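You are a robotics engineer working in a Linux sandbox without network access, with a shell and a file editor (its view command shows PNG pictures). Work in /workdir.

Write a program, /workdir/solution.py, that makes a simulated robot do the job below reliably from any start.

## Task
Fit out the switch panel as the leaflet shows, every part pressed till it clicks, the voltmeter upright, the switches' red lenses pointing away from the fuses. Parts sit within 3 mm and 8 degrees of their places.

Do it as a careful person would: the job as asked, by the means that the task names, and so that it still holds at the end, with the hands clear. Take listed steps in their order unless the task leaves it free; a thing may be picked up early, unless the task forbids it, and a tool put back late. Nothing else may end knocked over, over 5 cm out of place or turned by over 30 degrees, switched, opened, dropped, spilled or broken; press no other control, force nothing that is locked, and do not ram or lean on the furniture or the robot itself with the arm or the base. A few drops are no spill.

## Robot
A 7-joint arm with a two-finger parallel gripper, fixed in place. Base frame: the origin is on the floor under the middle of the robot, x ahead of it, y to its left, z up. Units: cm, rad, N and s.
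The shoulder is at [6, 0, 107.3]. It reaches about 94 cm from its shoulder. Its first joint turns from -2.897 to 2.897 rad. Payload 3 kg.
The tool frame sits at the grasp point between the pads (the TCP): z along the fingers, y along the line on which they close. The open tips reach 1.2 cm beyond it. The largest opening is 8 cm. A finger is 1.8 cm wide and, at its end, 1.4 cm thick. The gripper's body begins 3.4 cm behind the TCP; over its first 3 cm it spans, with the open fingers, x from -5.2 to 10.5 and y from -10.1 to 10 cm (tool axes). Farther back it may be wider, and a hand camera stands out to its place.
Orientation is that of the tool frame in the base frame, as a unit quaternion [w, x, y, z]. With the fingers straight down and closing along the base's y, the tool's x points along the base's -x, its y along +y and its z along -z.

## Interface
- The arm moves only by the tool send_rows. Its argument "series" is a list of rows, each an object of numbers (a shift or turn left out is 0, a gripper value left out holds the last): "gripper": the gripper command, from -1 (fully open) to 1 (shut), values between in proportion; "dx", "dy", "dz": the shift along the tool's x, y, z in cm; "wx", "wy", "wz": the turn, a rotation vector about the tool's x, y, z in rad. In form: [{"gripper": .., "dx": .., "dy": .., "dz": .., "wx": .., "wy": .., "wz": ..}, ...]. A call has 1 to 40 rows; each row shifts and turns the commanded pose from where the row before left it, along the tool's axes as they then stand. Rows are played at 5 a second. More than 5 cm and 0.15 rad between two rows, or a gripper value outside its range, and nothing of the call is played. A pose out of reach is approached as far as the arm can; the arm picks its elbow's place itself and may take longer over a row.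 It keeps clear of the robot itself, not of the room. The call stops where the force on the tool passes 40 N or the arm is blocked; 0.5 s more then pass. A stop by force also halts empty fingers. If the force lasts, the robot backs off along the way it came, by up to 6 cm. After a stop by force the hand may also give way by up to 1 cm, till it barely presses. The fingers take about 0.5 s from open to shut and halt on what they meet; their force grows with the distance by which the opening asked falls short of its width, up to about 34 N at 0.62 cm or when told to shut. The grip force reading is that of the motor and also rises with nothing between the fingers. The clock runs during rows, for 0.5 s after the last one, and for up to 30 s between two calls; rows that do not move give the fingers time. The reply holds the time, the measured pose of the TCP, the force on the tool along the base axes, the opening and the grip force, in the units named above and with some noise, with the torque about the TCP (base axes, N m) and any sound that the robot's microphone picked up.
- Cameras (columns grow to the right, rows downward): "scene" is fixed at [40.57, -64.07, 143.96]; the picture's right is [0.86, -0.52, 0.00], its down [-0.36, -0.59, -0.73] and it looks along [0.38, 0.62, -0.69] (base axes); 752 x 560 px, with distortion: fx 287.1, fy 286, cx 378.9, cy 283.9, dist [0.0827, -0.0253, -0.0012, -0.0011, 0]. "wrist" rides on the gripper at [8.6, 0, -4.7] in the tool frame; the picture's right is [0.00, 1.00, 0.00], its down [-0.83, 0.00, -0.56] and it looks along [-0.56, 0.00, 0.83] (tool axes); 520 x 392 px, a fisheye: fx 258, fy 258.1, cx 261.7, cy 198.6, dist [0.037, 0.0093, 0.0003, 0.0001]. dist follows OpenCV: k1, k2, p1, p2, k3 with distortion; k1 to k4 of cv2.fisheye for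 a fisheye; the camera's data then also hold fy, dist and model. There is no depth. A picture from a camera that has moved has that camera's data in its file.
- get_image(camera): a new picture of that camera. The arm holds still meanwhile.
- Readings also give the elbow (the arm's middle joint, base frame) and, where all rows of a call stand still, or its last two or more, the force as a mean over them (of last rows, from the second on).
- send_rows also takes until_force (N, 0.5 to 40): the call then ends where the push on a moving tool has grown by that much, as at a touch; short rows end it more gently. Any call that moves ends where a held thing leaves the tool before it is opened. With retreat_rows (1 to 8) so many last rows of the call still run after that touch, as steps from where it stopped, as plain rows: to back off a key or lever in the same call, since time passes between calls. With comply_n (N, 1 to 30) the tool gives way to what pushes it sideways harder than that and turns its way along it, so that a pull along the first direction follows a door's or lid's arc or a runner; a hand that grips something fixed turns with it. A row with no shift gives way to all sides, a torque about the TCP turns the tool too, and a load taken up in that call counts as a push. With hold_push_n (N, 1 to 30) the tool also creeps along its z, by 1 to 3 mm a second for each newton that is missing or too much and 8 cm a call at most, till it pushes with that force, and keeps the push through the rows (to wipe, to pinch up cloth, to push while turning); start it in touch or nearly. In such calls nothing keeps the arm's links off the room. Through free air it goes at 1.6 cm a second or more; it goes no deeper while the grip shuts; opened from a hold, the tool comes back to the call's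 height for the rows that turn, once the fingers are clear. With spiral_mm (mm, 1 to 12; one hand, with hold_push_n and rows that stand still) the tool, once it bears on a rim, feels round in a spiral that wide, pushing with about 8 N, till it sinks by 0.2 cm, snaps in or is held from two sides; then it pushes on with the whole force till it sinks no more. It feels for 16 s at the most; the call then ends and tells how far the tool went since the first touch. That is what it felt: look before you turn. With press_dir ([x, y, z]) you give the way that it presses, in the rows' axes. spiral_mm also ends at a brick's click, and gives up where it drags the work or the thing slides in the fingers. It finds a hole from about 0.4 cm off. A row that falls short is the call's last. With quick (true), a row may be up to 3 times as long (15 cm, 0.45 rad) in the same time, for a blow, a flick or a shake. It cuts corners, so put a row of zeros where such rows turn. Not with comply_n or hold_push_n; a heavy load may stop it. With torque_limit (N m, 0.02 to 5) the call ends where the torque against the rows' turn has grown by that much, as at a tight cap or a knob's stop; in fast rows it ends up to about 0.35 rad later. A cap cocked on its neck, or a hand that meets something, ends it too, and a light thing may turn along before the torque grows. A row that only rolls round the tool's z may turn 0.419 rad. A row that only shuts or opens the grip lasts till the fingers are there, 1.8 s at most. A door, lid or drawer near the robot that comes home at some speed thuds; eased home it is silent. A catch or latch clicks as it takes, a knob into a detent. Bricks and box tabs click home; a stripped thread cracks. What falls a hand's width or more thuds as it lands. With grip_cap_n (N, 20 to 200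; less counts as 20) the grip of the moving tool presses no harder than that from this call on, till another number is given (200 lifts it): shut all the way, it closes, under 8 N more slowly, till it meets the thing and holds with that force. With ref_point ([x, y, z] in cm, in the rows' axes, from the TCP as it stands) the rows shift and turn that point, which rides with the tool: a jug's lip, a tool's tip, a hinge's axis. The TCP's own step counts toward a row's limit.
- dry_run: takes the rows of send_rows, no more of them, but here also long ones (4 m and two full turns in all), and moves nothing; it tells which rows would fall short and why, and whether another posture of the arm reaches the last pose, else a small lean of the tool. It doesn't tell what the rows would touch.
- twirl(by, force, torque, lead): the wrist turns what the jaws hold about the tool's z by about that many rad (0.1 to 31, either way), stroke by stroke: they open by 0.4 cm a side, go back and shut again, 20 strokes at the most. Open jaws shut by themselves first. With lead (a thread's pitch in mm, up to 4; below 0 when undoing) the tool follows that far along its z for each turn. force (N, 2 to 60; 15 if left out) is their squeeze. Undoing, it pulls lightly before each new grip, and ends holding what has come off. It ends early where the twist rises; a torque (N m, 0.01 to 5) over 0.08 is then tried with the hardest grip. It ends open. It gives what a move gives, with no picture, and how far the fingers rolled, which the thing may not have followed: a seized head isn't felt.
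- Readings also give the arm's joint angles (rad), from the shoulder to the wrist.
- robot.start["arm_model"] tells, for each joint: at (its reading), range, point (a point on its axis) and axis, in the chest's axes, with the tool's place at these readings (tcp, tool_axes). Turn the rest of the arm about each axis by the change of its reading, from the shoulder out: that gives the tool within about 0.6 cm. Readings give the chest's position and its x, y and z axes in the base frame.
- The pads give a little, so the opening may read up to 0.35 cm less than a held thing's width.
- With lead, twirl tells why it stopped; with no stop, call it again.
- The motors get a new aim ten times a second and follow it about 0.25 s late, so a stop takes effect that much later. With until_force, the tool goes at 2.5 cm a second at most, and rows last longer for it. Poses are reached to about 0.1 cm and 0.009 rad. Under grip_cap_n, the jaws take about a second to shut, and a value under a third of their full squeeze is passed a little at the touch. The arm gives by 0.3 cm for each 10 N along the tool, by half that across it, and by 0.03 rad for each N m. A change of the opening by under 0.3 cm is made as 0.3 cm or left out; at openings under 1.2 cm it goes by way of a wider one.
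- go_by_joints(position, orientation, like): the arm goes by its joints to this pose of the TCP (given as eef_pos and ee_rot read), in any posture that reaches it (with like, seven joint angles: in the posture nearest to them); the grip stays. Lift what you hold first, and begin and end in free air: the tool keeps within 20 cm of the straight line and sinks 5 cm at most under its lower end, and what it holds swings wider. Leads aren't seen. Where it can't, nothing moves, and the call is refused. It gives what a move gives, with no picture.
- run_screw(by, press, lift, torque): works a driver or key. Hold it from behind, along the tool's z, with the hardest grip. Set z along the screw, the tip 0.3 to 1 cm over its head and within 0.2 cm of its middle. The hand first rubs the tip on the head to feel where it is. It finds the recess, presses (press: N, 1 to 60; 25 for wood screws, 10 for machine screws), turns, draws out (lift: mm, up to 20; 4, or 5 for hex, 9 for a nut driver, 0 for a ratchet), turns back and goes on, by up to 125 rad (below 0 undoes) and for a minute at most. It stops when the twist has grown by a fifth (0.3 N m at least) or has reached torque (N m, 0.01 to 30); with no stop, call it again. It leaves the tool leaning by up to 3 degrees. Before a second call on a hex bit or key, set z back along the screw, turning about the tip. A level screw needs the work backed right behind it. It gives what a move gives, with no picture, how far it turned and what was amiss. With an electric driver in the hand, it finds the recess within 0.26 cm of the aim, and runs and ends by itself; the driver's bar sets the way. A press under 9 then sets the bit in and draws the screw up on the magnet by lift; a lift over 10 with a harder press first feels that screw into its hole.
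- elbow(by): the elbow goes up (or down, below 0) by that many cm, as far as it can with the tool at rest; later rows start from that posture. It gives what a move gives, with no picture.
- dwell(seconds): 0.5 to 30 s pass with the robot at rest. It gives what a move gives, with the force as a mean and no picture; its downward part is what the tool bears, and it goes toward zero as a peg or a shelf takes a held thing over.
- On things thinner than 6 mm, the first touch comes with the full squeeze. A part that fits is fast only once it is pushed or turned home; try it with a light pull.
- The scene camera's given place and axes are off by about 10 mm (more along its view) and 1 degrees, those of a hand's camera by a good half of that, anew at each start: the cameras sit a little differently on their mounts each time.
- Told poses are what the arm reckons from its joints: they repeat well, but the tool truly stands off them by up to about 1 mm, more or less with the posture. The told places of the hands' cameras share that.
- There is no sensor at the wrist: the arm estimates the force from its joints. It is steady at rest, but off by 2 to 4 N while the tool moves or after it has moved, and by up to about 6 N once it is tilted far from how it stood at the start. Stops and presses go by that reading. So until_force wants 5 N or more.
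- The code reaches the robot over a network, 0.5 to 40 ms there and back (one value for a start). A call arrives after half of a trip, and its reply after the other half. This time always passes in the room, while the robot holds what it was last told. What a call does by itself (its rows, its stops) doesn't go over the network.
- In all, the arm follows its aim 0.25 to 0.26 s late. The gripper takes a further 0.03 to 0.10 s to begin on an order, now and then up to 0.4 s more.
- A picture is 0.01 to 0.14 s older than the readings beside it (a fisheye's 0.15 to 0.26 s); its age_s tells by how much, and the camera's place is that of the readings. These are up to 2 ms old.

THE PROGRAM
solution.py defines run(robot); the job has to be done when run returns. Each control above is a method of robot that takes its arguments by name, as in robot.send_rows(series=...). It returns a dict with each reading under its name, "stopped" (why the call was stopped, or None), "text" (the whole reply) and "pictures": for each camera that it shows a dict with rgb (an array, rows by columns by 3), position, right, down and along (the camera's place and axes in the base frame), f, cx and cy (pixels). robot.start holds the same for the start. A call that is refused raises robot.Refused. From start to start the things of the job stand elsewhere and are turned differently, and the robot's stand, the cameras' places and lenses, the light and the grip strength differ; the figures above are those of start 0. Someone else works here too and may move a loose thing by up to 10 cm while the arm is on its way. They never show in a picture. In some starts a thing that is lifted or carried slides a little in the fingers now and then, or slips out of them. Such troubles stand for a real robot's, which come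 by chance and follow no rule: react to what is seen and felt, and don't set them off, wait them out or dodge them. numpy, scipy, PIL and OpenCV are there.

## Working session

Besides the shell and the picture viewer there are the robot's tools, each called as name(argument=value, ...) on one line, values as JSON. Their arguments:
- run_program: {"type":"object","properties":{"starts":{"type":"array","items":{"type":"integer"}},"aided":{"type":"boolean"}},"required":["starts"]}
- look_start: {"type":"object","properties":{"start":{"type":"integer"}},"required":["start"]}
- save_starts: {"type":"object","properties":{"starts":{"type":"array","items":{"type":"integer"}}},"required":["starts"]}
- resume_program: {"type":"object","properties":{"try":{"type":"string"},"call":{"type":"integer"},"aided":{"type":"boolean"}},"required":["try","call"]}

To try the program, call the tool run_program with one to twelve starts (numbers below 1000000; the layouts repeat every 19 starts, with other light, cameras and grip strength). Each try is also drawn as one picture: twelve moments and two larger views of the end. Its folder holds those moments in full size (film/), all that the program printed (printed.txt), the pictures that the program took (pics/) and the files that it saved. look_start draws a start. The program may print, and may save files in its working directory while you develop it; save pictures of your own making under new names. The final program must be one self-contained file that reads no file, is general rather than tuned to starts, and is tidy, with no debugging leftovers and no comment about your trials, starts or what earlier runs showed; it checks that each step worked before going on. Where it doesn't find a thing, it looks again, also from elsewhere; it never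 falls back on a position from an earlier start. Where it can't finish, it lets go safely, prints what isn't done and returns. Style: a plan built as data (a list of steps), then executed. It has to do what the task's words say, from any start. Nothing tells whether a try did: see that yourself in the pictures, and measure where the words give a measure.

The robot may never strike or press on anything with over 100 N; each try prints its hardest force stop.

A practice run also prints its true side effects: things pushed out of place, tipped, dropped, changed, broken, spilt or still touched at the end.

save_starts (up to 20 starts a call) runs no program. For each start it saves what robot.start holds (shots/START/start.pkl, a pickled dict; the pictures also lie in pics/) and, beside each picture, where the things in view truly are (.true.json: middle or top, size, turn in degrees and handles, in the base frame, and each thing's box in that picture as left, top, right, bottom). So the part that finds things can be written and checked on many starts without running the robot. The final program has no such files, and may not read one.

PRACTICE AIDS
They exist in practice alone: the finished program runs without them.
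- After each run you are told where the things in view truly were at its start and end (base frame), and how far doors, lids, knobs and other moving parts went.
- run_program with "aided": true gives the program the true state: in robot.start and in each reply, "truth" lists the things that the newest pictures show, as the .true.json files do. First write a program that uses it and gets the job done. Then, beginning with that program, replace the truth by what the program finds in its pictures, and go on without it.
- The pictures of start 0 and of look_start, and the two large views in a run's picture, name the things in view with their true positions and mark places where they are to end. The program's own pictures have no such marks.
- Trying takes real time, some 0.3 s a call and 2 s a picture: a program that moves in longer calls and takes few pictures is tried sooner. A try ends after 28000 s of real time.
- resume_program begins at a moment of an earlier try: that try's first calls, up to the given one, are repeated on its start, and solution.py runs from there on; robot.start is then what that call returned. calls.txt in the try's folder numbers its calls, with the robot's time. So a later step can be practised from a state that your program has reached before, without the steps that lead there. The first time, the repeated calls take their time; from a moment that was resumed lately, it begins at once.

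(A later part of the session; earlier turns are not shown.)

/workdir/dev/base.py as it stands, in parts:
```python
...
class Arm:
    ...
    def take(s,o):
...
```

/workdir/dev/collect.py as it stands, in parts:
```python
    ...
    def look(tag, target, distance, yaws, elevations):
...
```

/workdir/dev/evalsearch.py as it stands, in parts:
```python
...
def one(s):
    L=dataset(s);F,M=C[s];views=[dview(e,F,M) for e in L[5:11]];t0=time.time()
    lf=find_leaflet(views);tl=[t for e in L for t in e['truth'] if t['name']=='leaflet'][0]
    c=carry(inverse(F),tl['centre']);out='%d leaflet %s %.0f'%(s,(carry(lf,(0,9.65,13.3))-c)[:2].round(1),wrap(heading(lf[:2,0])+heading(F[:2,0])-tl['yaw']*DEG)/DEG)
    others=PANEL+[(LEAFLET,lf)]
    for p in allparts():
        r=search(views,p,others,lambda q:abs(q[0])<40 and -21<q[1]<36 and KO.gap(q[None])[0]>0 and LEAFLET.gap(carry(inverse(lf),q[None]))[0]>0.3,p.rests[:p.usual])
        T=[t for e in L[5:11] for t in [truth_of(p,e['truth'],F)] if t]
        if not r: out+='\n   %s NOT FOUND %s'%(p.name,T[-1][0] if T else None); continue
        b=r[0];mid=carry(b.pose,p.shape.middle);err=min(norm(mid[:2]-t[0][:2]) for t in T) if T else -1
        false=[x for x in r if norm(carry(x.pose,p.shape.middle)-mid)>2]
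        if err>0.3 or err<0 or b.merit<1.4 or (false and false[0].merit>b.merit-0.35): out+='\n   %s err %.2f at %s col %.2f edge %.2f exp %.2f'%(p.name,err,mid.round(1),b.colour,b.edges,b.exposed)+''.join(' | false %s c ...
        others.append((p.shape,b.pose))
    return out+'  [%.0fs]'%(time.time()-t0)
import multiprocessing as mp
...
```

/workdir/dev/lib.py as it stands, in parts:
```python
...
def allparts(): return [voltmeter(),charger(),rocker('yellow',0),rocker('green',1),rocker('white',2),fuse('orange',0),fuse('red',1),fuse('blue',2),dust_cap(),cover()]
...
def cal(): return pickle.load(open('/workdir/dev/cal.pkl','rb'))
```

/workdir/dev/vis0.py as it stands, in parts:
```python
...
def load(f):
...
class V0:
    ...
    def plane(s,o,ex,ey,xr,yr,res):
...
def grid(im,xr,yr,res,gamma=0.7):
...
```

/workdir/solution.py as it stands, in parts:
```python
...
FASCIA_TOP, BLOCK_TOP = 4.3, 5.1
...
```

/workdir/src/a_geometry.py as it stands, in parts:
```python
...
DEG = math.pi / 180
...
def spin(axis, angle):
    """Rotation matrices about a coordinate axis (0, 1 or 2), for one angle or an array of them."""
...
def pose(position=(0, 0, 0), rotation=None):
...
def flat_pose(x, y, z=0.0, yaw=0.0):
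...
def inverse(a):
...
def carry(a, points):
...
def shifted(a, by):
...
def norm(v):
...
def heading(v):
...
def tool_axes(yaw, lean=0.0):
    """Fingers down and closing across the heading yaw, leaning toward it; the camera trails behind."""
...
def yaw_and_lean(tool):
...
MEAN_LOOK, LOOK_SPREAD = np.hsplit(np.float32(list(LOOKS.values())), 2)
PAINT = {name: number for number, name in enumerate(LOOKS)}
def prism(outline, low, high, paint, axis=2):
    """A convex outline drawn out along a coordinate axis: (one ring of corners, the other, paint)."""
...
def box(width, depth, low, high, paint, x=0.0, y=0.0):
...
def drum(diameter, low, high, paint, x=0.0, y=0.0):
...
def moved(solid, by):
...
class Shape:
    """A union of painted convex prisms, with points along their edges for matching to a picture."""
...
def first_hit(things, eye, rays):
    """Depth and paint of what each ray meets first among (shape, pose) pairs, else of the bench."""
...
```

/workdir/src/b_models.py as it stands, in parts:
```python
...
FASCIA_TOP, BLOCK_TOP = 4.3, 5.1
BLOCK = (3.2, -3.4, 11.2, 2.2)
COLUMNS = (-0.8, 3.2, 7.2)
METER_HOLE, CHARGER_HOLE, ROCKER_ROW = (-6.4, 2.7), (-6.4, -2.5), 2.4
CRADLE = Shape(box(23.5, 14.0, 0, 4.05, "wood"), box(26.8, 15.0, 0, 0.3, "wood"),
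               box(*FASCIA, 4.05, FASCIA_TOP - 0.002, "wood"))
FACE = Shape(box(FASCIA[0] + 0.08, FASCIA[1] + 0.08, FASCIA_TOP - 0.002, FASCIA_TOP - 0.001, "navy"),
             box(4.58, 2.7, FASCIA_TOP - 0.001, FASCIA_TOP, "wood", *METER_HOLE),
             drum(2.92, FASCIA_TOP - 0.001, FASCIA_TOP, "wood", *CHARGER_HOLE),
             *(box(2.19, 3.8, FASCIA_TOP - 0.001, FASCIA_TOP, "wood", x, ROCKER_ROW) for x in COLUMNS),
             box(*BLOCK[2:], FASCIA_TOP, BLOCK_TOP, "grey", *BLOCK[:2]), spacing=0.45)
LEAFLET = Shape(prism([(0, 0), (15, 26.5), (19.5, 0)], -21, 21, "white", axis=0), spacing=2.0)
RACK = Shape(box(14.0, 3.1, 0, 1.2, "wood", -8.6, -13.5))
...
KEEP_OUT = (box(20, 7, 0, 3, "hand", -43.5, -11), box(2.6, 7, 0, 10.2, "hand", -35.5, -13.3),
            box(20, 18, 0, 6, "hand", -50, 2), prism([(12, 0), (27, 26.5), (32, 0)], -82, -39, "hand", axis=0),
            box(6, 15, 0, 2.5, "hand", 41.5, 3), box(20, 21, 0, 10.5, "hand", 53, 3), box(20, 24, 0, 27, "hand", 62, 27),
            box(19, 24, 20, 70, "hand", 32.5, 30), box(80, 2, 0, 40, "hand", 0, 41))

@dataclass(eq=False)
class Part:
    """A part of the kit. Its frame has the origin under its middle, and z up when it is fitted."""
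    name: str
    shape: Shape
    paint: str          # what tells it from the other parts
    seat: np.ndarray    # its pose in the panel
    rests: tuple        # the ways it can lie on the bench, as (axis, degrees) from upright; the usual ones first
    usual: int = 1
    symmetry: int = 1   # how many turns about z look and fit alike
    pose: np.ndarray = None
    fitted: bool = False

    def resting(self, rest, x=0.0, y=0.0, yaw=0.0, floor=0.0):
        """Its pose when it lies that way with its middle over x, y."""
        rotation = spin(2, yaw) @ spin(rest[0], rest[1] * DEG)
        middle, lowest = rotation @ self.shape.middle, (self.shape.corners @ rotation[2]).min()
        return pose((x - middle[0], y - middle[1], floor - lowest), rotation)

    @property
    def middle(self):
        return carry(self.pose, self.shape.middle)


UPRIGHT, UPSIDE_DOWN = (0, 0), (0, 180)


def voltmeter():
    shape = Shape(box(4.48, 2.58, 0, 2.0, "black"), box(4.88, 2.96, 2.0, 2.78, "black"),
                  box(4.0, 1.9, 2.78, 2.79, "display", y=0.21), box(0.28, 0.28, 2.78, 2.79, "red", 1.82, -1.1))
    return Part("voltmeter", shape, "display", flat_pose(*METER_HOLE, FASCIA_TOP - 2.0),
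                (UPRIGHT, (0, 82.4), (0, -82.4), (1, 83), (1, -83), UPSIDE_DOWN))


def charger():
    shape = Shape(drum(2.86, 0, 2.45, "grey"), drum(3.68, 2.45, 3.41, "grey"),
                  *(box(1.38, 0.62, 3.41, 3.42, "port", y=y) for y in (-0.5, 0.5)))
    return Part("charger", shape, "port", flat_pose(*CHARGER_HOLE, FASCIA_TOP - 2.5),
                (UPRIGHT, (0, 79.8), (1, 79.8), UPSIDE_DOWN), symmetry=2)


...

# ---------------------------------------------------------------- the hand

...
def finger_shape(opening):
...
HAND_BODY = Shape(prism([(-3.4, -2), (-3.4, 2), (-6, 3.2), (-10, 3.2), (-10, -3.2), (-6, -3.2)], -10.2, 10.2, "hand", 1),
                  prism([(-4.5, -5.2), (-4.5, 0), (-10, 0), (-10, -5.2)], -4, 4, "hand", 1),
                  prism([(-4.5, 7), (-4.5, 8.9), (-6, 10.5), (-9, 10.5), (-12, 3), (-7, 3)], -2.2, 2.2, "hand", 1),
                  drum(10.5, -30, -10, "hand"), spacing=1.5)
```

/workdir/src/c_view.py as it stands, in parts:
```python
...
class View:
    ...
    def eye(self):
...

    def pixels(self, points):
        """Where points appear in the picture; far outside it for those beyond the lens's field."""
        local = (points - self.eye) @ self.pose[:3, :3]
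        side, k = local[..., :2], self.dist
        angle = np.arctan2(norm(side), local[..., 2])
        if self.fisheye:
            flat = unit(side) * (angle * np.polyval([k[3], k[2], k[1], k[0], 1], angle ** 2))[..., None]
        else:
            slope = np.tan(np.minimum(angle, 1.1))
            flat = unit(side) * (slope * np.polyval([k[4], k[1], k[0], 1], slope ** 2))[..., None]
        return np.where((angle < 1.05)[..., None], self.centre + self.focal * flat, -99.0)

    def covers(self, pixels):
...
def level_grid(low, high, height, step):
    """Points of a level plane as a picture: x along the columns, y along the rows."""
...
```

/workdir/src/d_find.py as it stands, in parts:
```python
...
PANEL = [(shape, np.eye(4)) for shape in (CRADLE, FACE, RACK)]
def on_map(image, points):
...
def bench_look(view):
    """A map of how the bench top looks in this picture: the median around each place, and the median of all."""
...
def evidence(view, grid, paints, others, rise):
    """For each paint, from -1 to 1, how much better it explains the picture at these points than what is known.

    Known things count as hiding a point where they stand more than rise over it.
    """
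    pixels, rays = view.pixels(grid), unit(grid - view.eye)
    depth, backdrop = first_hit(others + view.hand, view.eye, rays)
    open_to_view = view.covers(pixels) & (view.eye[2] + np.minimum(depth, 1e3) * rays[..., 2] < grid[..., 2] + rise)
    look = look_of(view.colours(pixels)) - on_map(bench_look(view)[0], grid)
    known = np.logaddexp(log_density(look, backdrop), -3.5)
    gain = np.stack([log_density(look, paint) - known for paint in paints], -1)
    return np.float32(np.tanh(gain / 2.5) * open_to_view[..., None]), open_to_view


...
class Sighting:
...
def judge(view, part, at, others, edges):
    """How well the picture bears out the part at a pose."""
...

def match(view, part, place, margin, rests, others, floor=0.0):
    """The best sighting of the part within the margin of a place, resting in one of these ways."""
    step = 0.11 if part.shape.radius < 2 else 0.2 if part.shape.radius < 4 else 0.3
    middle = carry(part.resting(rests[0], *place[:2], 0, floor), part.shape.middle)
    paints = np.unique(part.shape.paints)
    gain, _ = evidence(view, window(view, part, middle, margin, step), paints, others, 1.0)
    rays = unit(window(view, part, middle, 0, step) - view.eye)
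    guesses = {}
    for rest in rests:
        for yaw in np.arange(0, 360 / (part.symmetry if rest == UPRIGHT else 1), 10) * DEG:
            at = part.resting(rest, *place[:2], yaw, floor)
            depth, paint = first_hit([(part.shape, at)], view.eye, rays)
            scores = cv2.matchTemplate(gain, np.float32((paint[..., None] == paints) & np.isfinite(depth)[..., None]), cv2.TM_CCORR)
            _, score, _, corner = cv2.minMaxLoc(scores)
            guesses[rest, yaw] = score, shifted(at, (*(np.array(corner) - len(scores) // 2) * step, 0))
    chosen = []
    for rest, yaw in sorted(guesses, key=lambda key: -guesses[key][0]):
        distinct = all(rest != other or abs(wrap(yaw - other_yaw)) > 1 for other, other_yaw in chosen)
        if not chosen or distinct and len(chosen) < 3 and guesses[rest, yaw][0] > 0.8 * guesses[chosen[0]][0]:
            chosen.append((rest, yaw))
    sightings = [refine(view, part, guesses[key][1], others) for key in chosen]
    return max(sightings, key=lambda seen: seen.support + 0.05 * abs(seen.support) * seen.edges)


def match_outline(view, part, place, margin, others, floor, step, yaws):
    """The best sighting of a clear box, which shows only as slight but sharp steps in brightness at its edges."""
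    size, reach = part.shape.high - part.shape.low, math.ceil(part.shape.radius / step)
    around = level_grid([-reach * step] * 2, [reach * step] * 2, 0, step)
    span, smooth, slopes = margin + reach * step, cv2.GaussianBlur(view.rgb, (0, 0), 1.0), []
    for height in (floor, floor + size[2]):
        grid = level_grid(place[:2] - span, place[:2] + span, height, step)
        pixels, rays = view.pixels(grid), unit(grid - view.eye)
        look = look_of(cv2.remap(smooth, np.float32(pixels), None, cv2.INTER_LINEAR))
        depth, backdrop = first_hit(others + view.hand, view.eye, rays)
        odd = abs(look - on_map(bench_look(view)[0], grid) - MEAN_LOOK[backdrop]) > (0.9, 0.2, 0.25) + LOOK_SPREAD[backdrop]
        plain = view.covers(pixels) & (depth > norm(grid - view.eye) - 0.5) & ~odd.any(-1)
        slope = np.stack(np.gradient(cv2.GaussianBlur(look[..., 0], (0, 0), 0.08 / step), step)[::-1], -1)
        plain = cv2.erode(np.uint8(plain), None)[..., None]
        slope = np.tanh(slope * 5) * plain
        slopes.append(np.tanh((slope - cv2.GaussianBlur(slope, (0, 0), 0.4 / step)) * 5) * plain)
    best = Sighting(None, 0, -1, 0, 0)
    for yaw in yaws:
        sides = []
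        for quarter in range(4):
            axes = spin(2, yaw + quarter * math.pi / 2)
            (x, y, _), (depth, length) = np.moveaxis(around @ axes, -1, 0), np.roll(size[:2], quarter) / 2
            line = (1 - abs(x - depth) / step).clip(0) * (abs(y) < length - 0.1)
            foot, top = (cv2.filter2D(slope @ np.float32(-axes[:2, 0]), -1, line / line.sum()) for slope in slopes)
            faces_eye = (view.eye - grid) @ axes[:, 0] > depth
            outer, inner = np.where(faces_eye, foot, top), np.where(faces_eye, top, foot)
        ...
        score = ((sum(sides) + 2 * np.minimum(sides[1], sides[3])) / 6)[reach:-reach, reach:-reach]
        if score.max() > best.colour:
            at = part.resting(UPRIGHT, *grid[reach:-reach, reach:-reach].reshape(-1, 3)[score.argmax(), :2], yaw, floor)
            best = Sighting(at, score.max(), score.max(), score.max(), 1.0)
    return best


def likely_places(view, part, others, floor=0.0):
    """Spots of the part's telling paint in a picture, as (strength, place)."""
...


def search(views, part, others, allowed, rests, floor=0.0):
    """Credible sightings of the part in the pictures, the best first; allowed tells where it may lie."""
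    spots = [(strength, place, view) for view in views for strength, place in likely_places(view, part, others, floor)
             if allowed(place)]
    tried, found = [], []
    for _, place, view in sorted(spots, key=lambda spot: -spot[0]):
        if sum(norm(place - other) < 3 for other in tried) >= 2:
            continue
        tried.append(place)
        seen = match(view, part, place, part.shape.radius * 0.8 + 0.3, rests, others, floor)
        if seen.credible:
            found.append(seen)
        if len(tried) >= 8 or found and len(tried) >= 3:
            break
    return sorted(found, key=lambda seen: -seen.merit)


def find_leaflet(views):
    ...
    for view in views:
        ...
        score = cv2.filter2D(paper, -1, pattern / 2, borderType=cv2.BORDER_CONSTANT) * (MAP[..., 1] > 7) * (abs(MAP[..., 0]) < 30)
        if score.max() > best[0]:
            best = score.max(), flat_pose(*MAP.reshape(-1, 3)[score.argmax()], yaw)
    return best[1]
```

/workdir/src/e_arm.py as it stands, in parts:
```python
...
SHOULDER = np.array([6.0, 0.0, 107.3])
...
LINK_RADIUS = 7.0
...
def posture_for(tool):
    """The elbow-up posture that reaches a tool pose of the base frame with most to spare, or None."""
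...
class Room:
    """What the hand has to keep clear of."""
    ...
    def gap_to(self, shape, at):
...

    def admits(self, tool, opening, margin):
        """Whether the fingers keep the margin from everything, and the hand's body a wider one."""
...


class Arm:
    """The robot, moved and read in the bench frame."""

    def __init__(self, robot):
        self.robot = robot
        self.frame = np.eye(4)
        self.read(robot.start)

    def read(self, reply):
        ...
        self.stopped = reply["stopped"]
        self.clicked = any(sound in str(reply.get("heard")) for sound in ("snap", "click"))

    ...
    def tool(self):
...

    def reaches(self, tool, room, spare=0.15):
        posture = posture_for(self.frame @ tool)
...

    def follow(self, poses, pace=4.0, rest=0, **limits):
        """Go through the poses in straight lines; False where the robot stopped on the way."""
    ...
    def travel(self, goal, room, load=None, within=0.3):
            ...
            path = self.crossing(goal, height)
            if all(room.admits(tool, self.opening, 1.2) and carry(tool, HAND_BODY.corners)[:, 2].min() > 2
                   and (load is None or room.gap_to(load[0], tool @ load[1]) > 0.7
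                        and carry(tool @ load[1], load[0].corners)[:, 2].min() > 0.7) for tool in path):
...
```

```bash
cd /workdir; python - <<'E'
s=open('src/d_find.py').read()
s=s.replace('''        depth, backdrop = first_hit(others + view.hand, view.eye, rays)
        odd = abs(look - on_map(bench_look(view)[0], grid) - MEAN_LOOK[backdrop]) > (0.9, 0.2, 0.25) + LOOK_SPREAD[backdrop]
        plain = view.covers(pixels) & (depth > norm(grid - view.eye) - 0.5) & ~odd.any(-1)
        slope = np.stack(np.gradient(cv2.GaussianBlur(look[..., 0], (0, 0), 0.08 / step), step)[::-1], -1)
        plain = cv2.erode(np.uint8(plain), None)[..., None]
''','''        plain = view.covers(pixels) & (first_hit(others + view.hand, view.eye, rays)[1] == ground)
        plain &= (abs(look - on_map(bench_look(view)[0], grid) - MEAN_LOOK[ground]) < LOOK_SPREAD[ground] + (0.9, 0.2, 0.25)).all(-1)
        plain = cv2.erode(np.uint8(plain), None, iterations=round(0.25 / step))[..., None]
        slope = np.stack(np.gradient(cv2.GaussianBlur(look[..., 0], (0, 0), 0.08 / step), step)[::-1], -1)
''')
s=s.replace('''    for height in (floor, floor + size[2]):
''','''    ground = PAINT["navy" if floor >= FASCIA_TOP else "bench"]
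    for height in (floor, floor + size[2]):
''')
s=s.replace('''    best = Sighting(None, 0, -1, 0, 0)
    for yaw in yaws:
        sides''','''    best = -math.inf, None
    for yaw in yaws:
        sides''')
s=s.replace('''        if score.max() > best.colour:
            at = part.resting(UPRIGHT, *grid[reach:-reach, reach:-reach].reshape(-1, 3)[score.argmax(), :2], yaw, floor)
            best = Sighting(at, score.max(), score.max(), score.max(), 1.0)
    return best
''','''        if score.max() > best[0]:
            x, y, _ = grid[reach:-reach, reach:-reach].reshape(-1, 3)[score.argmax()]
            best = score.max(), part.resting(UPRIGHT, x, y, yaw, floor)
    return best
''')
s=s.replace('''"""The best sighting of a clear box, which shows only as slight but sharp steps in brightness at its edges."""''','''"""Score and pose of the best match of a clear box, which shows only as slight, sharp steps in brightness."""''')
# move match_outline before match
a=s.index("def match_outline("); b=s.index("def likely_places("); mo=s[a:b]; s=s[:a]+s[b:]
s=s.replace("def match(view",mo+"def match(view")
s=s.replace('''    step = 0.11 if part.shape.radius < 2 else 0.2 if part.shape.radius < 4 else 0.3
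''','''    if part.paint == "clear":
        _, at = match_outline(view, part, place, margin, others, floor, 0.2, np.arange(0, 180, 4) * DEG)
        yaws = heading(at[:2, 0]) + np.linspace(-3, 3, 9) * DEG
        score, at = match_outline(view, part, at[:3, 3], 0.4, others, floor, 0.07, yaws)
        return Sighting(at, score, score, score - 0.2, judge(view, part, at, others, 0).exposed)
    step = 0.11 if part.shape.radius < 2 else 0.2
''')
s=s.replace('''    spots = [(strength, place, view) for view in views for strength, place in likely_places(view, part, others, floor)
             if allowed(place)]
    tried, found = [], []
    for _, place, view in sorted(spots, key=lambda spot: -spot[0]):
        if sum(norm(place - other) < 3 for other in tried) >= 2:
            continue
        tried.append(place)
        seen = match(view, part, place, part.shape.radius * 0.8 + 0.3, rests, others, floor)
        if seen.credible:
            found.append(seen)
        if len(tried) >= 8 or found and len(tried) >= 3:
            break
    return sorted(found, key=lambda seen: -seen.merit)
''','''    if part.paint == "clear":
        found = [match(view, part, view.aim(floor), 14, rests, others, floor) for view in views]
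    else:
        spots = [(strength, place, view) for view in views
                 for strength, place in likely_places(view, part, others, floor) if allowed(place)]
        tried, found = [], []
        for _, place, view in sorted(spots, key=lambda spot: -spot[0]):
            if len(tried) >= 8 or len(tried) >= 3 and any(seen.credible for seen in found):
                break
            if sum(norm(place - other) < 3 for other in tried) < 2:
                tried.append(place)
                found.append(match(view, part, place, part.shape.radius * 0.8 + 0.3, rests, others, floor))
    found = [seen for seen in found if seen.credible and allowed(carry(seen.pose, part.shape.middle))]
    return sorted(found, key=lambda seen: -seen.merit)
''')
open('src/d_find.py','w').write(s)
s=open('src/c_view.py').read()
s=s.replace('''    def pixels(self, points):''','''    def aim(self, height):
        """Where the picture's middle meets a level plane."""
        return self.eye + self.pose[:3, 2] * (height - self.eye[2]) / self.pose[2, 2]

    def pixels(self, points):''')
open('src/c_view.py','w').write(s)
s=open('dev/evalsearch.py').read()
s=s.replace("        others.append((p.shape,b.pose))\n","        others.append((p.shape,b.pose)); found[p.name]=b.pose\n").replace("    others=PANEL+[(LEAFLET,lf)]\n","    others=PANEL+[(LEAFLET,lf)]; found={'leaflet':lf}\n").replace("    return out+","    pickle.dump(found,open('/workdir/dev/found%d.pkl'%s,'wb'))\n    return out+")
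open('dev/evalsearch.py','w').write(s)
E
export OMP_NUM_THREADS=1 OPENBLAS_NUM_THREADS=1; python dev/evalsearch.py | sed 's/leaflet \[.*\] -\?[0-9]*//' | tr '\n' ' ' | sed 's/   /\n/g'
```

```text
0
[21s] 1
[21s] 2
[20s] 3
[23s] 4
  fuse cover err 0.23 at [10.2 16.5  1.2] col 0.62 edge 0.42 exp 0.86  [21s] 5
[21s] 6
[21s] 7
[18s] 8
[20s] 9
[20s] 10
[19s] 11
[19s] 12
[21s] 13
[21s] 14
[21s] 15
  red fuse err 0.86 at [13.7 11.2  0.2] col 0.81 edge 0.78 exp 1.00  [20s] 16
[14s] 17
[16s] 18
  orange fuse err 0.77 at [11.8 13.9  0.2] col 0.71 edge 0.61 exp 1.00  [16s] 
```

```bash
cd /workdir; python - <<'E'
s=open('src/b_models.py').read()
a=s.index("@dataclass(eq=False)\nclass Part"); b=s.index("# ---------------------------------------------------------------- the hand")
s=s[:a]+'''@dataclass(eq=False)
class Grip:
    """Two opposite faces of a part that the pads can take."""
    across: np.ndarray
    width: float
    height: float       # where on the part's axis the tool's centre is best put
    flaw: float = 0.0


def round_grips(width, height, flaw=0.0):
    return [Grip(spin(2, angle * DEG) @ X, width, height, flaw) for angle in range(0, 180, 15)]


@dataclass(eq=False)
class Part:
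    """A part of the kit. Its frame has the origin under its middle, and z up when it is fitted."""
    name: str
    shape: Shape
    paint: str              # what tells it from the other parts
    seat: np.ndarray        # its pose in the panel
    entry: float            # how far above its seat it meets the rim that guides it
    grips: list
    press: tuple            # how the fingertips press it home: their opening and the heading of the hand
    rests: tuple            # the ways it can lie, as (axis, degrees) from upright; the usual ones first
    usual: int = 1
    symmetry: int = 1       # how many turns about z look and fit alike
    slant: float = 0.0      # how far the hand may lean while it fits the part
    pose: np.ndarray = None
    fitted: bool = False

    def resting(self, rest, x=0.0, y=0.0, yaw=0.0, floor=0.0):
        """Its pose when it lies that way with its middle over x, y."""
        rotation = spin(2, yaw) @ spin(rest[0], rest[1] * DEG)
        middle, lowest = rotation @ self.shape.middle, (self.shape.corners @ rotation[2]).min()
        return pose((x - middle[0], y - middle[1], floor - lowest), rotation)

    def lowest(self, at):
        return carry(at, self.shape.corners)[:, 2].min()

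    @property
    def middle(self):
        return carry(self.pose, self.shape.middle)


UPRIGHT, UPSIDE_DOWN = (0, 0), (0, 180)


def voltmeter():
    shape = Shape(box(4.48, 2.58, 0, 2.0, "black"), box(4.88, 2.96, 2.0, 2.78, "black"),
                  box(4.0, 1.9, 2.78, 2.79, "display", y=0.21), box(0.28, 0.28, 2.78, 2.79, "red", 1.82, -1.1))
    return Part("voltmeter", shape, "display", flat_pose(*METER_HOLE, FASCIA_TOP - 2.0), entry=2.0,
                grips=[Grip(X, 4.88, 2.4), Grip(Y, 2.96, 2.4, 0.3), Grip(Z, 2.78, 1.4, 0.5)], press=(4.0, 90 * DEG),
                rests=(UPRIGHT, (0, 82.4), (0, -82.4), (1, 83), (1, -83), UPSIDE_DOWN))


def charger():
    shape = Shape(drum(2.86, 0, 2.45, "grey"), drum(3.68, 2.45, 3.41, "grey"),
                  *(box(1.38, 0.62, 3.41, 3.42, "port", y=y) for y in (-0.5, 0.5)))
    return Part("charger", shape, "port", flat_pose(*CHARGER_HOLE, FASCIA_TOP - 2.5), entry=2.5,
                grips=round_grips(3.68, 2.9) + [Grip(Z, 3.41, 1.7, 0.5)], press=(1.6, 90 * DEG),
                rests=(UPRIGHT, (0, 79.8), (1, 79.8), UPSIDE_DOWN), symmetry=2)


def rocker(colour, column):
    shape = Shape(box(2.08, 3.68, 0.04, 2.45, "black"), box(2.36, 4.34, 2.45, 3.22, colour),
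                  prism([(-1.78, 3.22), (1.78, 3.22), (1.78, 3.75), (-1.78, 3.48)], -0.9, 0.9, colour, axis=0),
                  prism([(0, 3.22), (1.78, 3.22), (1.78, 3.98), (0, 3.59)], -0.9, 0.9, colour, axis=0),
                  prism([(0.95, 3.7), (1.55, 3.7), (1.55, 3.96), (0.95, 3.83)], -0.55, 0.55, "red", axis=0))
    return Part(f"{colour} switch", shape, colour, flat_pose(COLUMNS[column], ROCKER_ROW, FASCIA_TOP - 2.4), entry=2.4,
                grips=[Grip(Y, 4.34, 2.7), Grip(X, 2.36, 2.7, 1.0), Grip(Z, 3.7, 1.9, 1.0)], press=(3.8, 0),
                rests=((1, 85.1), (1, -85.1), UPRIGHT, (0, 80.3), (0, -80.3), (0, 171)), usual=3)


def fuse(colour, column):
    shape = Shape(box(1.8, 0.46, 0.66, 1.7, colour), box(1.88, 0.54, 1.7, 1.92, colour),
                  *(box(0.53, 0.07, 0, 0.66, "metal", x) for x in (-0.46, 0.46)), spacing=0.2)
    return Part(f"{colour} fuse", shape, colour, flat_pose(COLUMNS[column], BLOCK[1], BLOCK_TOP - 0.68), entry=0.68,
                grips=[Grip(X, 1.82, 1.85), Grip(Y, 0.5, 1.3), Grip(Z, 1.92, 0.96, 0.7)], press=(0.0, 90 * DEG),
                rests=((0, 87.3), (1, 87.3), UPSIDE_DOWN), symmetry=2, slant=43 * DEG)


def dust_cap():
    shape = Shape(drum(4.42, 0, 1.1, "black"), drum(2.1, 1.1, 2.1, "black"))
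    return Part("dust cap", shape, "black", flat_pose(*CHARGER_HOLE, FASCIA_TOP + 0.08), entry=0.85,
                grips=round_grips(2.1, 2.55) + round_grips(4.42, 0.55, 1.0), press=(0.0, 90 * DEG),
                rests=(UPRIGHT, UPSIDE_DOWN, (0, 143.5)), symmetry=24)


def cover():
    return Part("fuse cover", Shape(box(11.7, 2.72, 0, 2.48, "clear")), "clear", flat_pose(*BLOCK[:2], FASCIA_TOP),
                entry=0.8, grips=[Grip(Y, 2.72, 2.3)], press=(0.0, 90 * DEG), rests=(UPRIGHT,), symmetry=2)


'''+s[b:]
open('src/b_models.py','w').write(s)
s=open('src/e_arm.py').read()
a=s.index("    def admits("); b=s.index("class Arm:")
s=s[:a]+'''    def clearance(self, tool, opening):
        """The hand's distance from everything; its body counts as nearer than it is."""
        return min(self.gap_to(finger_shape(round(opening, 1)), tool), self.gap_to(HAND_BODY, tool) - 0.3)


def hand_bottom(tool):
    """The height of the hand's lowest point; its body counts as lower than it is."""
    return min(carry(tool, finger_shape(0).corners)[:, 2].min(), carry(tool, HAND_BODY.corners)[:, 2].min() - 0.25)


'''+s[b:]
a=s.index("    def reaches("); b=s.index("    def follow(")
s=s[:a]+'''    def spare(self, tool, room):
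        """How far the joints stay from their limits at a pose; negative where the arm can't take it."""
        posture = posture_for(self.frame @ tool)
        if posture is None:
            return -1.0
        links = carry(inverse(self.frame), posture.links)
        return posture.spare if min(links[:, 2].min(), room.shape.gap(links).min()) > LINK_RADIUS else -1.0

'''+s[b:]
s=s.replace('''room.admits(tool, self.opening, 1.2) and carry(tool, HAND_BODY.corners)[:, 2].min() > 2
                   and (load is None''','''min(room.clearance(tool, self.opening), hand_bottom(tool)) > 1.0
                   and (load is None''')
s=s.replace('''        self.clicked = any(sound in str(reply.get("heard")) for sound in ("snap", "click"))''','''        self.clicks += any(sound in str(reply.get("heard")) for sound in ("snap", "click"))''')
s=s.replace('''        self.frame = np.eye(4)
        self.read''','''        self.frame, self.clicks = np.eye(4), 0
        self.read''')
open('src/e_arm.py','w').write(s)
E
cat > src/f_plan.py <<'E'


# ---------------------------------------------------------------- planning how to move a part

LEANS = np.array([0, 10, -10, 20, -20, 30, -30, 35, 40, -40, -45, -50, -55]) * DEG
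PAD = level_grid((-0.85, -0.55), (0.85, 1.15), 0, 0.1).reshape(-1, 3)[:, (0, 2, 1)]
PLAY = 0.9


@dataclass
class Move:
    """One pick and place."""
    grip: Grip
    hold: np.ndarray    # the tool's pose in the part's frame
    goal: np.ndarray    # the part's pose at the end
    final: bool         # whether the goal is the part's seat
    opening: float
    merit: float


class Planner:
    """Finds the next move of a part: into its seat, or else to a free place from which it gets there."""

    def __init__(self, arm, room, part):
        self.arm, self.room, self.part = arm, room, part
        self.own = Room(part.shape.solids)
        self.eases, self.seatings = {}, {}

    def ease(self, tool, opening):
        """How much room and reach the hand has at a pose, from 0 to 2; far below where it has too little."""
        key = tool.round(2).tobytes(), opening
        if key not in self.eases:
            gap = self.room.clearance(tool, opening)
            spare = self.arm.spare(tool, self.room) if gap > 0.12 else -1
            self.eases[key] = min(gap, 1) + 2.5 * min(spare, 0.4) if spare > 0.1 else -math.inf
        return self.eases[key]

    def holds(self, source, goal, final):
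        """The ways to hold the part that keep the hand off the floor at both poses, with their merits."""
        part = self.part
        floors = part.lowest(source) + 0.13, FASCIA_TOP + 0.22 if final else part.lowest(goal) + 0.13
        for grip in part.grips:
            across = source[:3, :3] @ grip.across
            if max(abs(across[2]), abs(goal[2, :3] @ grip.across)) > 0.2:
                continue
            for side, lean in itertools.product((1, -1), LEANS):
                hold = inverse(source) @ pose(carry(source, grip.height * Z), tool_axes(heading(across) + side * math.pi / 2, lean))
                last_lean = yaw_and_lean(goal @ hold)[1]
                if not -58 * DEG < last_lean < 46 * DEG or final and abs(last_lean) > part.slant + DEG:
                    continue
                for at, floor in zip((source, goal), floors):
                    hold = inverse(at) @ shifted(at @ hold, max(floor - hand_bottom(at @ hold), 0) * Z)
                bite = min((part.shape.gap(carry(hold, PAD + way * Y * (grip.width / 2 - 0.15))) < 0).sum()
                           for way in (1, -1)) / 100
                if bite > 0.08:
                    yield 2 * min(bite, 0.4) - grip.flaw - (lean ** 2 + last_lean ** 2), grip, hold

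    def transfer(self, source, goals, final):
        """The best move from one pose to any of the goals, or None."""
        best = None
        options = [(*hold, goal) for goal in goals for hold in self.holds(source, goal, final)]
        for merit, grip, hold, goal in sorted(options, key=lambda option: -option[0]):
            if best and merit + 4 < best.merit + 0.1:
                break
            merit += self.ease(goal @ hold, grip.width + PLAY)
            if merit == -math.inf or self.own.clearance(hold, grip.width + PLAY) < 0.03:
                continue
            for play, flaw in ((1.4, 0), (PLAY, 0.3), (0.5, 1.0)):
                total = merit + self.ease(source @ hold, grip.width + play) - flaw
                if total > (best.merit if best else -math.inf):
                    best = Move(grip, hold, goal, final, grip.width + play, total)
        return best

    def seating(self, source):
        if source.tobytes() not in self.seatings:
            turns = np.arange(self.part.symmetry)[::max(1, self.part.symmetry // 4)] * 2 * math.pi / self.part.symmetry
            seats = [self.part.seat @ flat_pose(0, 0, 0, turn) for turn in turns]
            self.seatings[source.tobytes()] = self.transfer(source, seats, True)
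        return self.seatings[source.tobytes()]

    @functools.cached_property
    def free_places(self):
        """A few roomy places on the bench within easy reach, the best first."""
        grid = level_grid((-28, -16), (28, 16), 0.2, 1.0).reshape(-1, 3)
        free = self.room.shape.gap(grid) - self.part.shape.radius
        far = norm(grid - carry(inverse(self.arm.frame), SHOULDER))
        merit = free.clip(None, 6) - 0.08 * norm(grid - self.part.middle) - 0.2 * (abs(far - 64) - 6).clip(0)
        places = []
        for index in np.argsort(-merit):
            if len(places) < 6 and free[index] > 1 and all(norm(grid[index] - place) > 7 for place in places):
                places.append(grid[index])
        return places

    def staging(self, source, more):
        """The best move to a free place from which the part reaches its seat with so many more stops."""
        for place, rest in itertools.product(self.free_places[:2 if more else None], self.part.rests):
            moves = []
            for yaw in np.arange(8) * math.pi / 4:
                goal = self.part.resting(rest, *place[:2], yaw)
                if more or self.seating(goal):
                    moves.append(self.transfer(source, [goal], False))
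            moves = [move for move in moves if move]
            if moves and not more:
                return max(moves, key=lambda move: move.merit + self.seating(move.goal).merit)
            for move in sorted(moves, key=lambda move: -move.merit)[:3]:
                if self.staging(move.goal, more - 1):
                    return move
        return None

    def next_move(self):
        source = self.part.pose
        return self.seating(source) or self.staging(source, 0) or self.staging(source, 1)
E
cat > dev/evalplan.py <<'E'
exec(open('/workdir/dev/lib.py').read())
C=cal()
ORDER=['charger','voltmeter','white switch','green switch','yellow switch','blue fuse','red fuse','orange fuse','dust cap','fuse cover']
class FA(Arm):
    def __init__(s,F): s.frame=F
def one(s):
    found=pickle.load(open('/workdir/dev/found%d.pkl'%s,'rb')); arm=FA(C[s][0])
    parts={p.name:p for p in allparts()}
    for n,p in parts.items(): p.pose=found[n]
    out='%d'%s;t0=time.time()
    for n in ORDER:
        p=parts[n]
        room=Room([*CRADLE.solids,FACE.solids[-1],*RACK.solids,*KEEP_OUT,moved(LEAFLET.solids[0],found['leaflet'])]+[moved(x,q.pose) for q in parts.values() if q is not p for x in q.shape.solids])
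        out+=' '+n[:3]+':'
        for k in range(4):
            m=Planner(arm,room,p).next_move()
            if not m: out+='NONE%s'%p.middle.round(1); break
            out+='%.1f'%m.merit+('' if m.final else '>'); p.pose=m.goal
            if m.final: break
        p.pose=p.seat
    return out+' [%.0fs]'%(time.time()-t0)
import multiprocessing as mp
cv2.setNumThreads(1)
with mp.Pool(2) as P:
    for o in P.imap(one,range(19)): print(o,flush=True)
E
export OMP_NUM_THREADS=1 OPENBLAS_NUM_THREADS=1; timeout 550 python dev/evalplan.py
```

```text
0 cha:3.9 vol:4.0 whi:4.8>3.0>4.0 gre:4.3>3.5>4.0 yel:3.4>4.0 blu:NONE[17.1 -3.8  0.2] red:NONE[-24.6  -3.8   0.2] ora:NONE[19.3 14.5  0.2] dus:4.1 fus:4.2 [17s]
1 cha:4.0 vol:4.0 whi:4.8>3.4>4.0 gre:4.7>3.6>4.0 yel:3.9>3.6>4.0 blu:NONE[ 3.8 13.1  0.2] red:NONE[-22.6   3.7   0.2] ora:NONE[-17.8   7.    0.2] dus:4.3 fus:3.5 [21s]
2 cha:3.6 vol:4.1>4.0 whi:3.7>4.0 gre:3.8>3.2>4.0 yel:3.6>4.0 blu:NONE[15.5 12.1  0.2] red:NONE[-16.1  -1.5   0.2] ora:NONE[ 2.1 11.8  0.2] dus:4.3 fus:4.2 [16s]
3 cha:4.1>4.0 vol:3.4 whi:4.6>3.7>4.0 gre:3.9>3.0>4.0 yel:3.3>4.0 blu:NONE[ 8.8 11.2  0.2] red:NONE[-16.8 -19.7   0.2] ora:NONE[-23.1 -11.2   0.2] dus:4.3 fus:NONE[  7.2 -13.5   1.2] [27s]
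4 cha:4.0 vol:4.0 whi:NONE[0.8 9.9 1.2] gre:3.6>4.0 yel:4.8>3.0>4.0 blu:NONE[-18.5   0.5   0.2] red:NONE[  3.3 -13.9   0.2] ora:NONE[ 20.  -15.2   0.2] dus:4.3 fus:4.2 [14s]
5 cha:4.0 vol:4.0 whi:4.7>3.4>3.5 gre:3.7>4.0 yel:3.5>4.0 blu:NONE[24.2 -8.4  0.2] red:NONE[-4.2 12.5  0.2] ora:NONE[-23.9  19.    0.2] dus:4.3 fus:4.1 [11s]
6 cha:4.0 vol:4.0 whi:2.9>4.0 gre:3.3>4.0 yel:NONE[ 4.  10.6  1.2] blu:NONE[-20.8  -9.3   0.2] red:NONE[  1.8 -11.7   0.2] ora:NONE[-2.9 12.2  0.2] dus:4.3 fus:4.2 [16s]
7 cha:4.0 vol:4.0 whi:4.0>3.6>4.0 gre:2.9>4.0 yel:3.6>4.0 blu:NONE[-14.1   3.9   0.2] red:NONE[-6.6 -7.8  0.2] ora:NONE[-18.1  -2.4   0.2] dus:4.3 fus:4.3>4.2 [15s]
8 cha:4.0 vol:NONE[-35.2  -3.3   1.4] whi:3.1>4.0 gre:4.6>3.7>4.0 yel:3.9>3.0>4.0 blu:NONE[-21.7 -14.5   0.2] red:NONE[9.7 9.1 0.2] ora:NONE[-12.3  11.6   0.2] dus:4.3 fus:4.2 [23s]
9 cha:4.6>4.0 vol:4.0 whi:4.7>3.3>4.0 gre:3.4>4.0 yel:3.8>3.6>4.0 blu:NONE[-22.2   4.5   0.2] red:NONE[  2.1 -15.4   0.2] ora:NONE[20.5 -5.4  0.2] dus:4.3 fus:4.2 [23s]
10 cha:4.0 vol:4.0 whi:3.7>4.0 gre:3.7>4.0 yel:3.6>3.4>4.0 blu:NONE[19.1 -5.8  0.2] red:NONE[-15.9   7.3   0.2] ora:NONE[-28.6 -11.8   0.2] dus:3.6 fus:4.2 [12s]
11 cha:3.6 vol:4.0 whi:NONE[ 8.2 13.9  1.2] gre:4.4>2.9>4.0 yel:4.8>2.9>4.0 blu:NONE[-26.3 -12.1   0.2] red:NONE[-20.1  -8.3   0.2] ora:NONE[  5.1 -13.6   0.2] dus:4.3 fus:4.2 [18s]
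12 cha:4.0 vol:4.0 whi:3.9>3.7>4.0 gre:3.5>3.4>4.0 yel:4.8>3.6>4.0 blu:NONE[-23.7  13.    0.2] red:NONE[ -9.8 -18.7   0.2] ora:NONE[ 23.8 -10.4   0.2] dus:4.1 fus:4.3>4.2 [22s]
13 cha:4.0 vol:4.0 whi:3.0>3.5>4.0 gre:NONE[  6.3 -10.5   1.2] yel:3.7>4.0 blu:NONE[ 5.9 11.3  0.2] red:NONE[-10.9 -18.2   0.2] ora:NONE[-19.5  -8.2   0.2] dus:4.1>4.3 fus:4.2 [27s]
14 cha:4.0 vol:4.0 whi:3.1>4.0 gre:4.8>3.7>4.0 yel:3.7>4.0 blu:NONE[-6.9 10.8  0.2] red:NONE[-11.2 -19.6   0.2] ora:NONE[ 10.4 -18.4   0.2] dus:4.3 fus:NONE[ 2.7 10.7  1.2] [17s]
15 cha:4.0 vol:4.0 whi:2.9>4.0 gre:4.8>3.3>4.0 yel:3.6>4.0 blu:NONE[-10.6 -18.3   0.2] red:NONE[13.7 11.2  0.2] ora:NONE[26.9 -0.6  0.2] dus:4.3 fus:NONE[ 10.  -11.    1.2] [16s]
16 cha:4.0 vol:3.8 whi:NONE[15.2 26.4  1.2] gre:4.7>3.0>4.0 yel:3.3>4.0 blu:NONE[-19.   -3.3   0.2] red:NONE[  5.  -18.4   0.2] ora:NONE[-20.1 -12.8   0.2] dus:4.3 fus:4.1>4.2 [16s]
17 cha:3.8 vol:4.5>4.0 whi:2.9>4.0 gre:3.6>4.0 yel:4.8>3.7>4.0 blu:NONE[  5.6 -11.6   0.2] red:NONE[  8.1 -16.    0.2] ora:NONE[-26.4 -14.7   0.2] dus:4.3 fus:4.2 [14s]
18 cha:4.0 vol:4.0 whi:4.7>2.9>4.0 gre:3.7>4.0 yel:3.1>4.0 blu:NONE[-17.8 -18.5   0.2] red:NONE[-14.7  14.2   0.2] ora:NONE[11.8 13.9  0.2] dus:4.3 fus:NONE[18.3  1.1  1.2] [17s]
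```

```bash
cd /workdir; cat > /tmp/d.py <<'E'
exec(open('/workdir/dev/evalplan.py').read().split("def one")[0])
def setup(s,n):
    found=pickle.load(open('/workdir/dev/found%d.pkl'%s,'rb')); arm=FA(C[s][0])
    parts={p.name:p for p in allparts()}
    for k,p in parts.items(): p.pose=found[k] if ORDER.index(k)>=ORDER.index(n) else p.seat
    p=parts[n]
    room=Room([*CRADLE.solids,FACE.solids[-1],*RACK.solids,*KEEP_OUT,moved(LEAFLET.solids[0],found['leaflet'])]+[moved(x,q.pose) for q in parts.values() if q is not p for x in q.shape.solids])
    return Planner(arm,room,p),p,room,arm
pl,p,room,arm=setup(5,'blue fuse')
for merit,grip,hold in pl.holds(p.pose,p.seat,True):
    t=p.seat@hold; print(merit,hold[:3,3],np.array(yaw_and_lean(t))/DEG,room.gap_to(finger_shape(2.7),t),room.gap_to(HAND_BODY,t),arm.spare(t,room))
for s,n in ((3,'fuse cover'),(18,'fuse cover'),(4,'white switch'),(6,'yellow switch'),(11,'white switch'),(13,'green switch'),(16,'white switch'),(8,'voltmeter'),(14,'fuse cover')):
    pl,p,room,arm=setup(s,n); print(s,n,p.middle,heading(p.pose[:2,1])/DEG,len(pl.free_places))
    R=[]
    for merit,grip,hold in pl.holds(p.pose,p.pose,False):
        t=p.pose@hold; R.append((min(room.clearance(t,grip.width+0.5),arm.spare(t,room)),grip.width,np.round(np.array(yaw_and_lean(t))/DEG),room.gap_to(finger_shape(round(grip.width+0.5,1)),t).round(2),room.gap_to(HAND_BODY,t).round(2),round(float(arm.spare(t,room)),2)))
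    for r in sorted(R,key=lambda r:-r[0])[:2]: print('    ',*r[1:])
E
python /tmp/d.py; cp /tmp/d.py dev/dbgplan.py
```

```text
-0.9853547194418215 [-0.     1.304  2.164] [-90.   37.3] 0.10355693799157328 0.7199999999998221 0.45698260171712124
3 fuse cover [  7.195 -13.534   1.24 ] 107.5 6
     2.72 [-163.  -10.] 2.01 0.13 0.77
     2.72 [18. 10.] 2.01 0.13 0.5
18 fuse cover [18.327  1.117  1.24 ] 176.25 6
     2.72 [86. 10.] 1.82 0.16 0.93
     2.72 [-94. -10.] 1.82 0.16 0.4
4 white switch [0.804 9.908 1.204] 33.201993559818035 6
     4.34 [-237.  -20.] 0.32 0.18 0.33
     4.34 [-237.  -10.] 0.14 0.03 0.66
6 yellow switch [ 3.99  10.593  1.204] -140.93317330867 6
     4.34 [-51.  10.] -0.31 0.01 -0.2
     4.34 [-231.  -10.] -0.31 0.01 0.44
11 white switch [ 8.244 13.905  1.204] 125.5514647028154 6
     3.7 [-234.   10.] 1.89 0.21 0.38
     4.34 [-144.  -10.] 1.12 -0.01 0.4
13 green switch [  6.264 -10.515   1.204] 36.59330261048802 6
     4.34 [-233.   10.] -0.27 0.66 0.81
     4.34 [-53. -10.] -0.27 0.66 0.46
16 white switch [15.222 26.426  1.204] 121.01123222721294 6
     3.7 [-59. -55.] 3.4 -0.06 0.35
     3.7 [-59. -50.] 3.41 -0.25 0.39
8 voltmeter [-35.194  -3.257   1.395] 59.00748808776473 6
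     4.88 [-121.    0.] -0.35 -0.2 0.33
     4.88 [59.  0.] -0.35 -0.21 0.33
14 fuse cover [ 2.749 10.705  1.24 ] 105.25 6
     2.72 [-165.    0.] -0.03 -0.18 0.64
     2.72 [15.  0.] -0.03 -0.18 0.64
```

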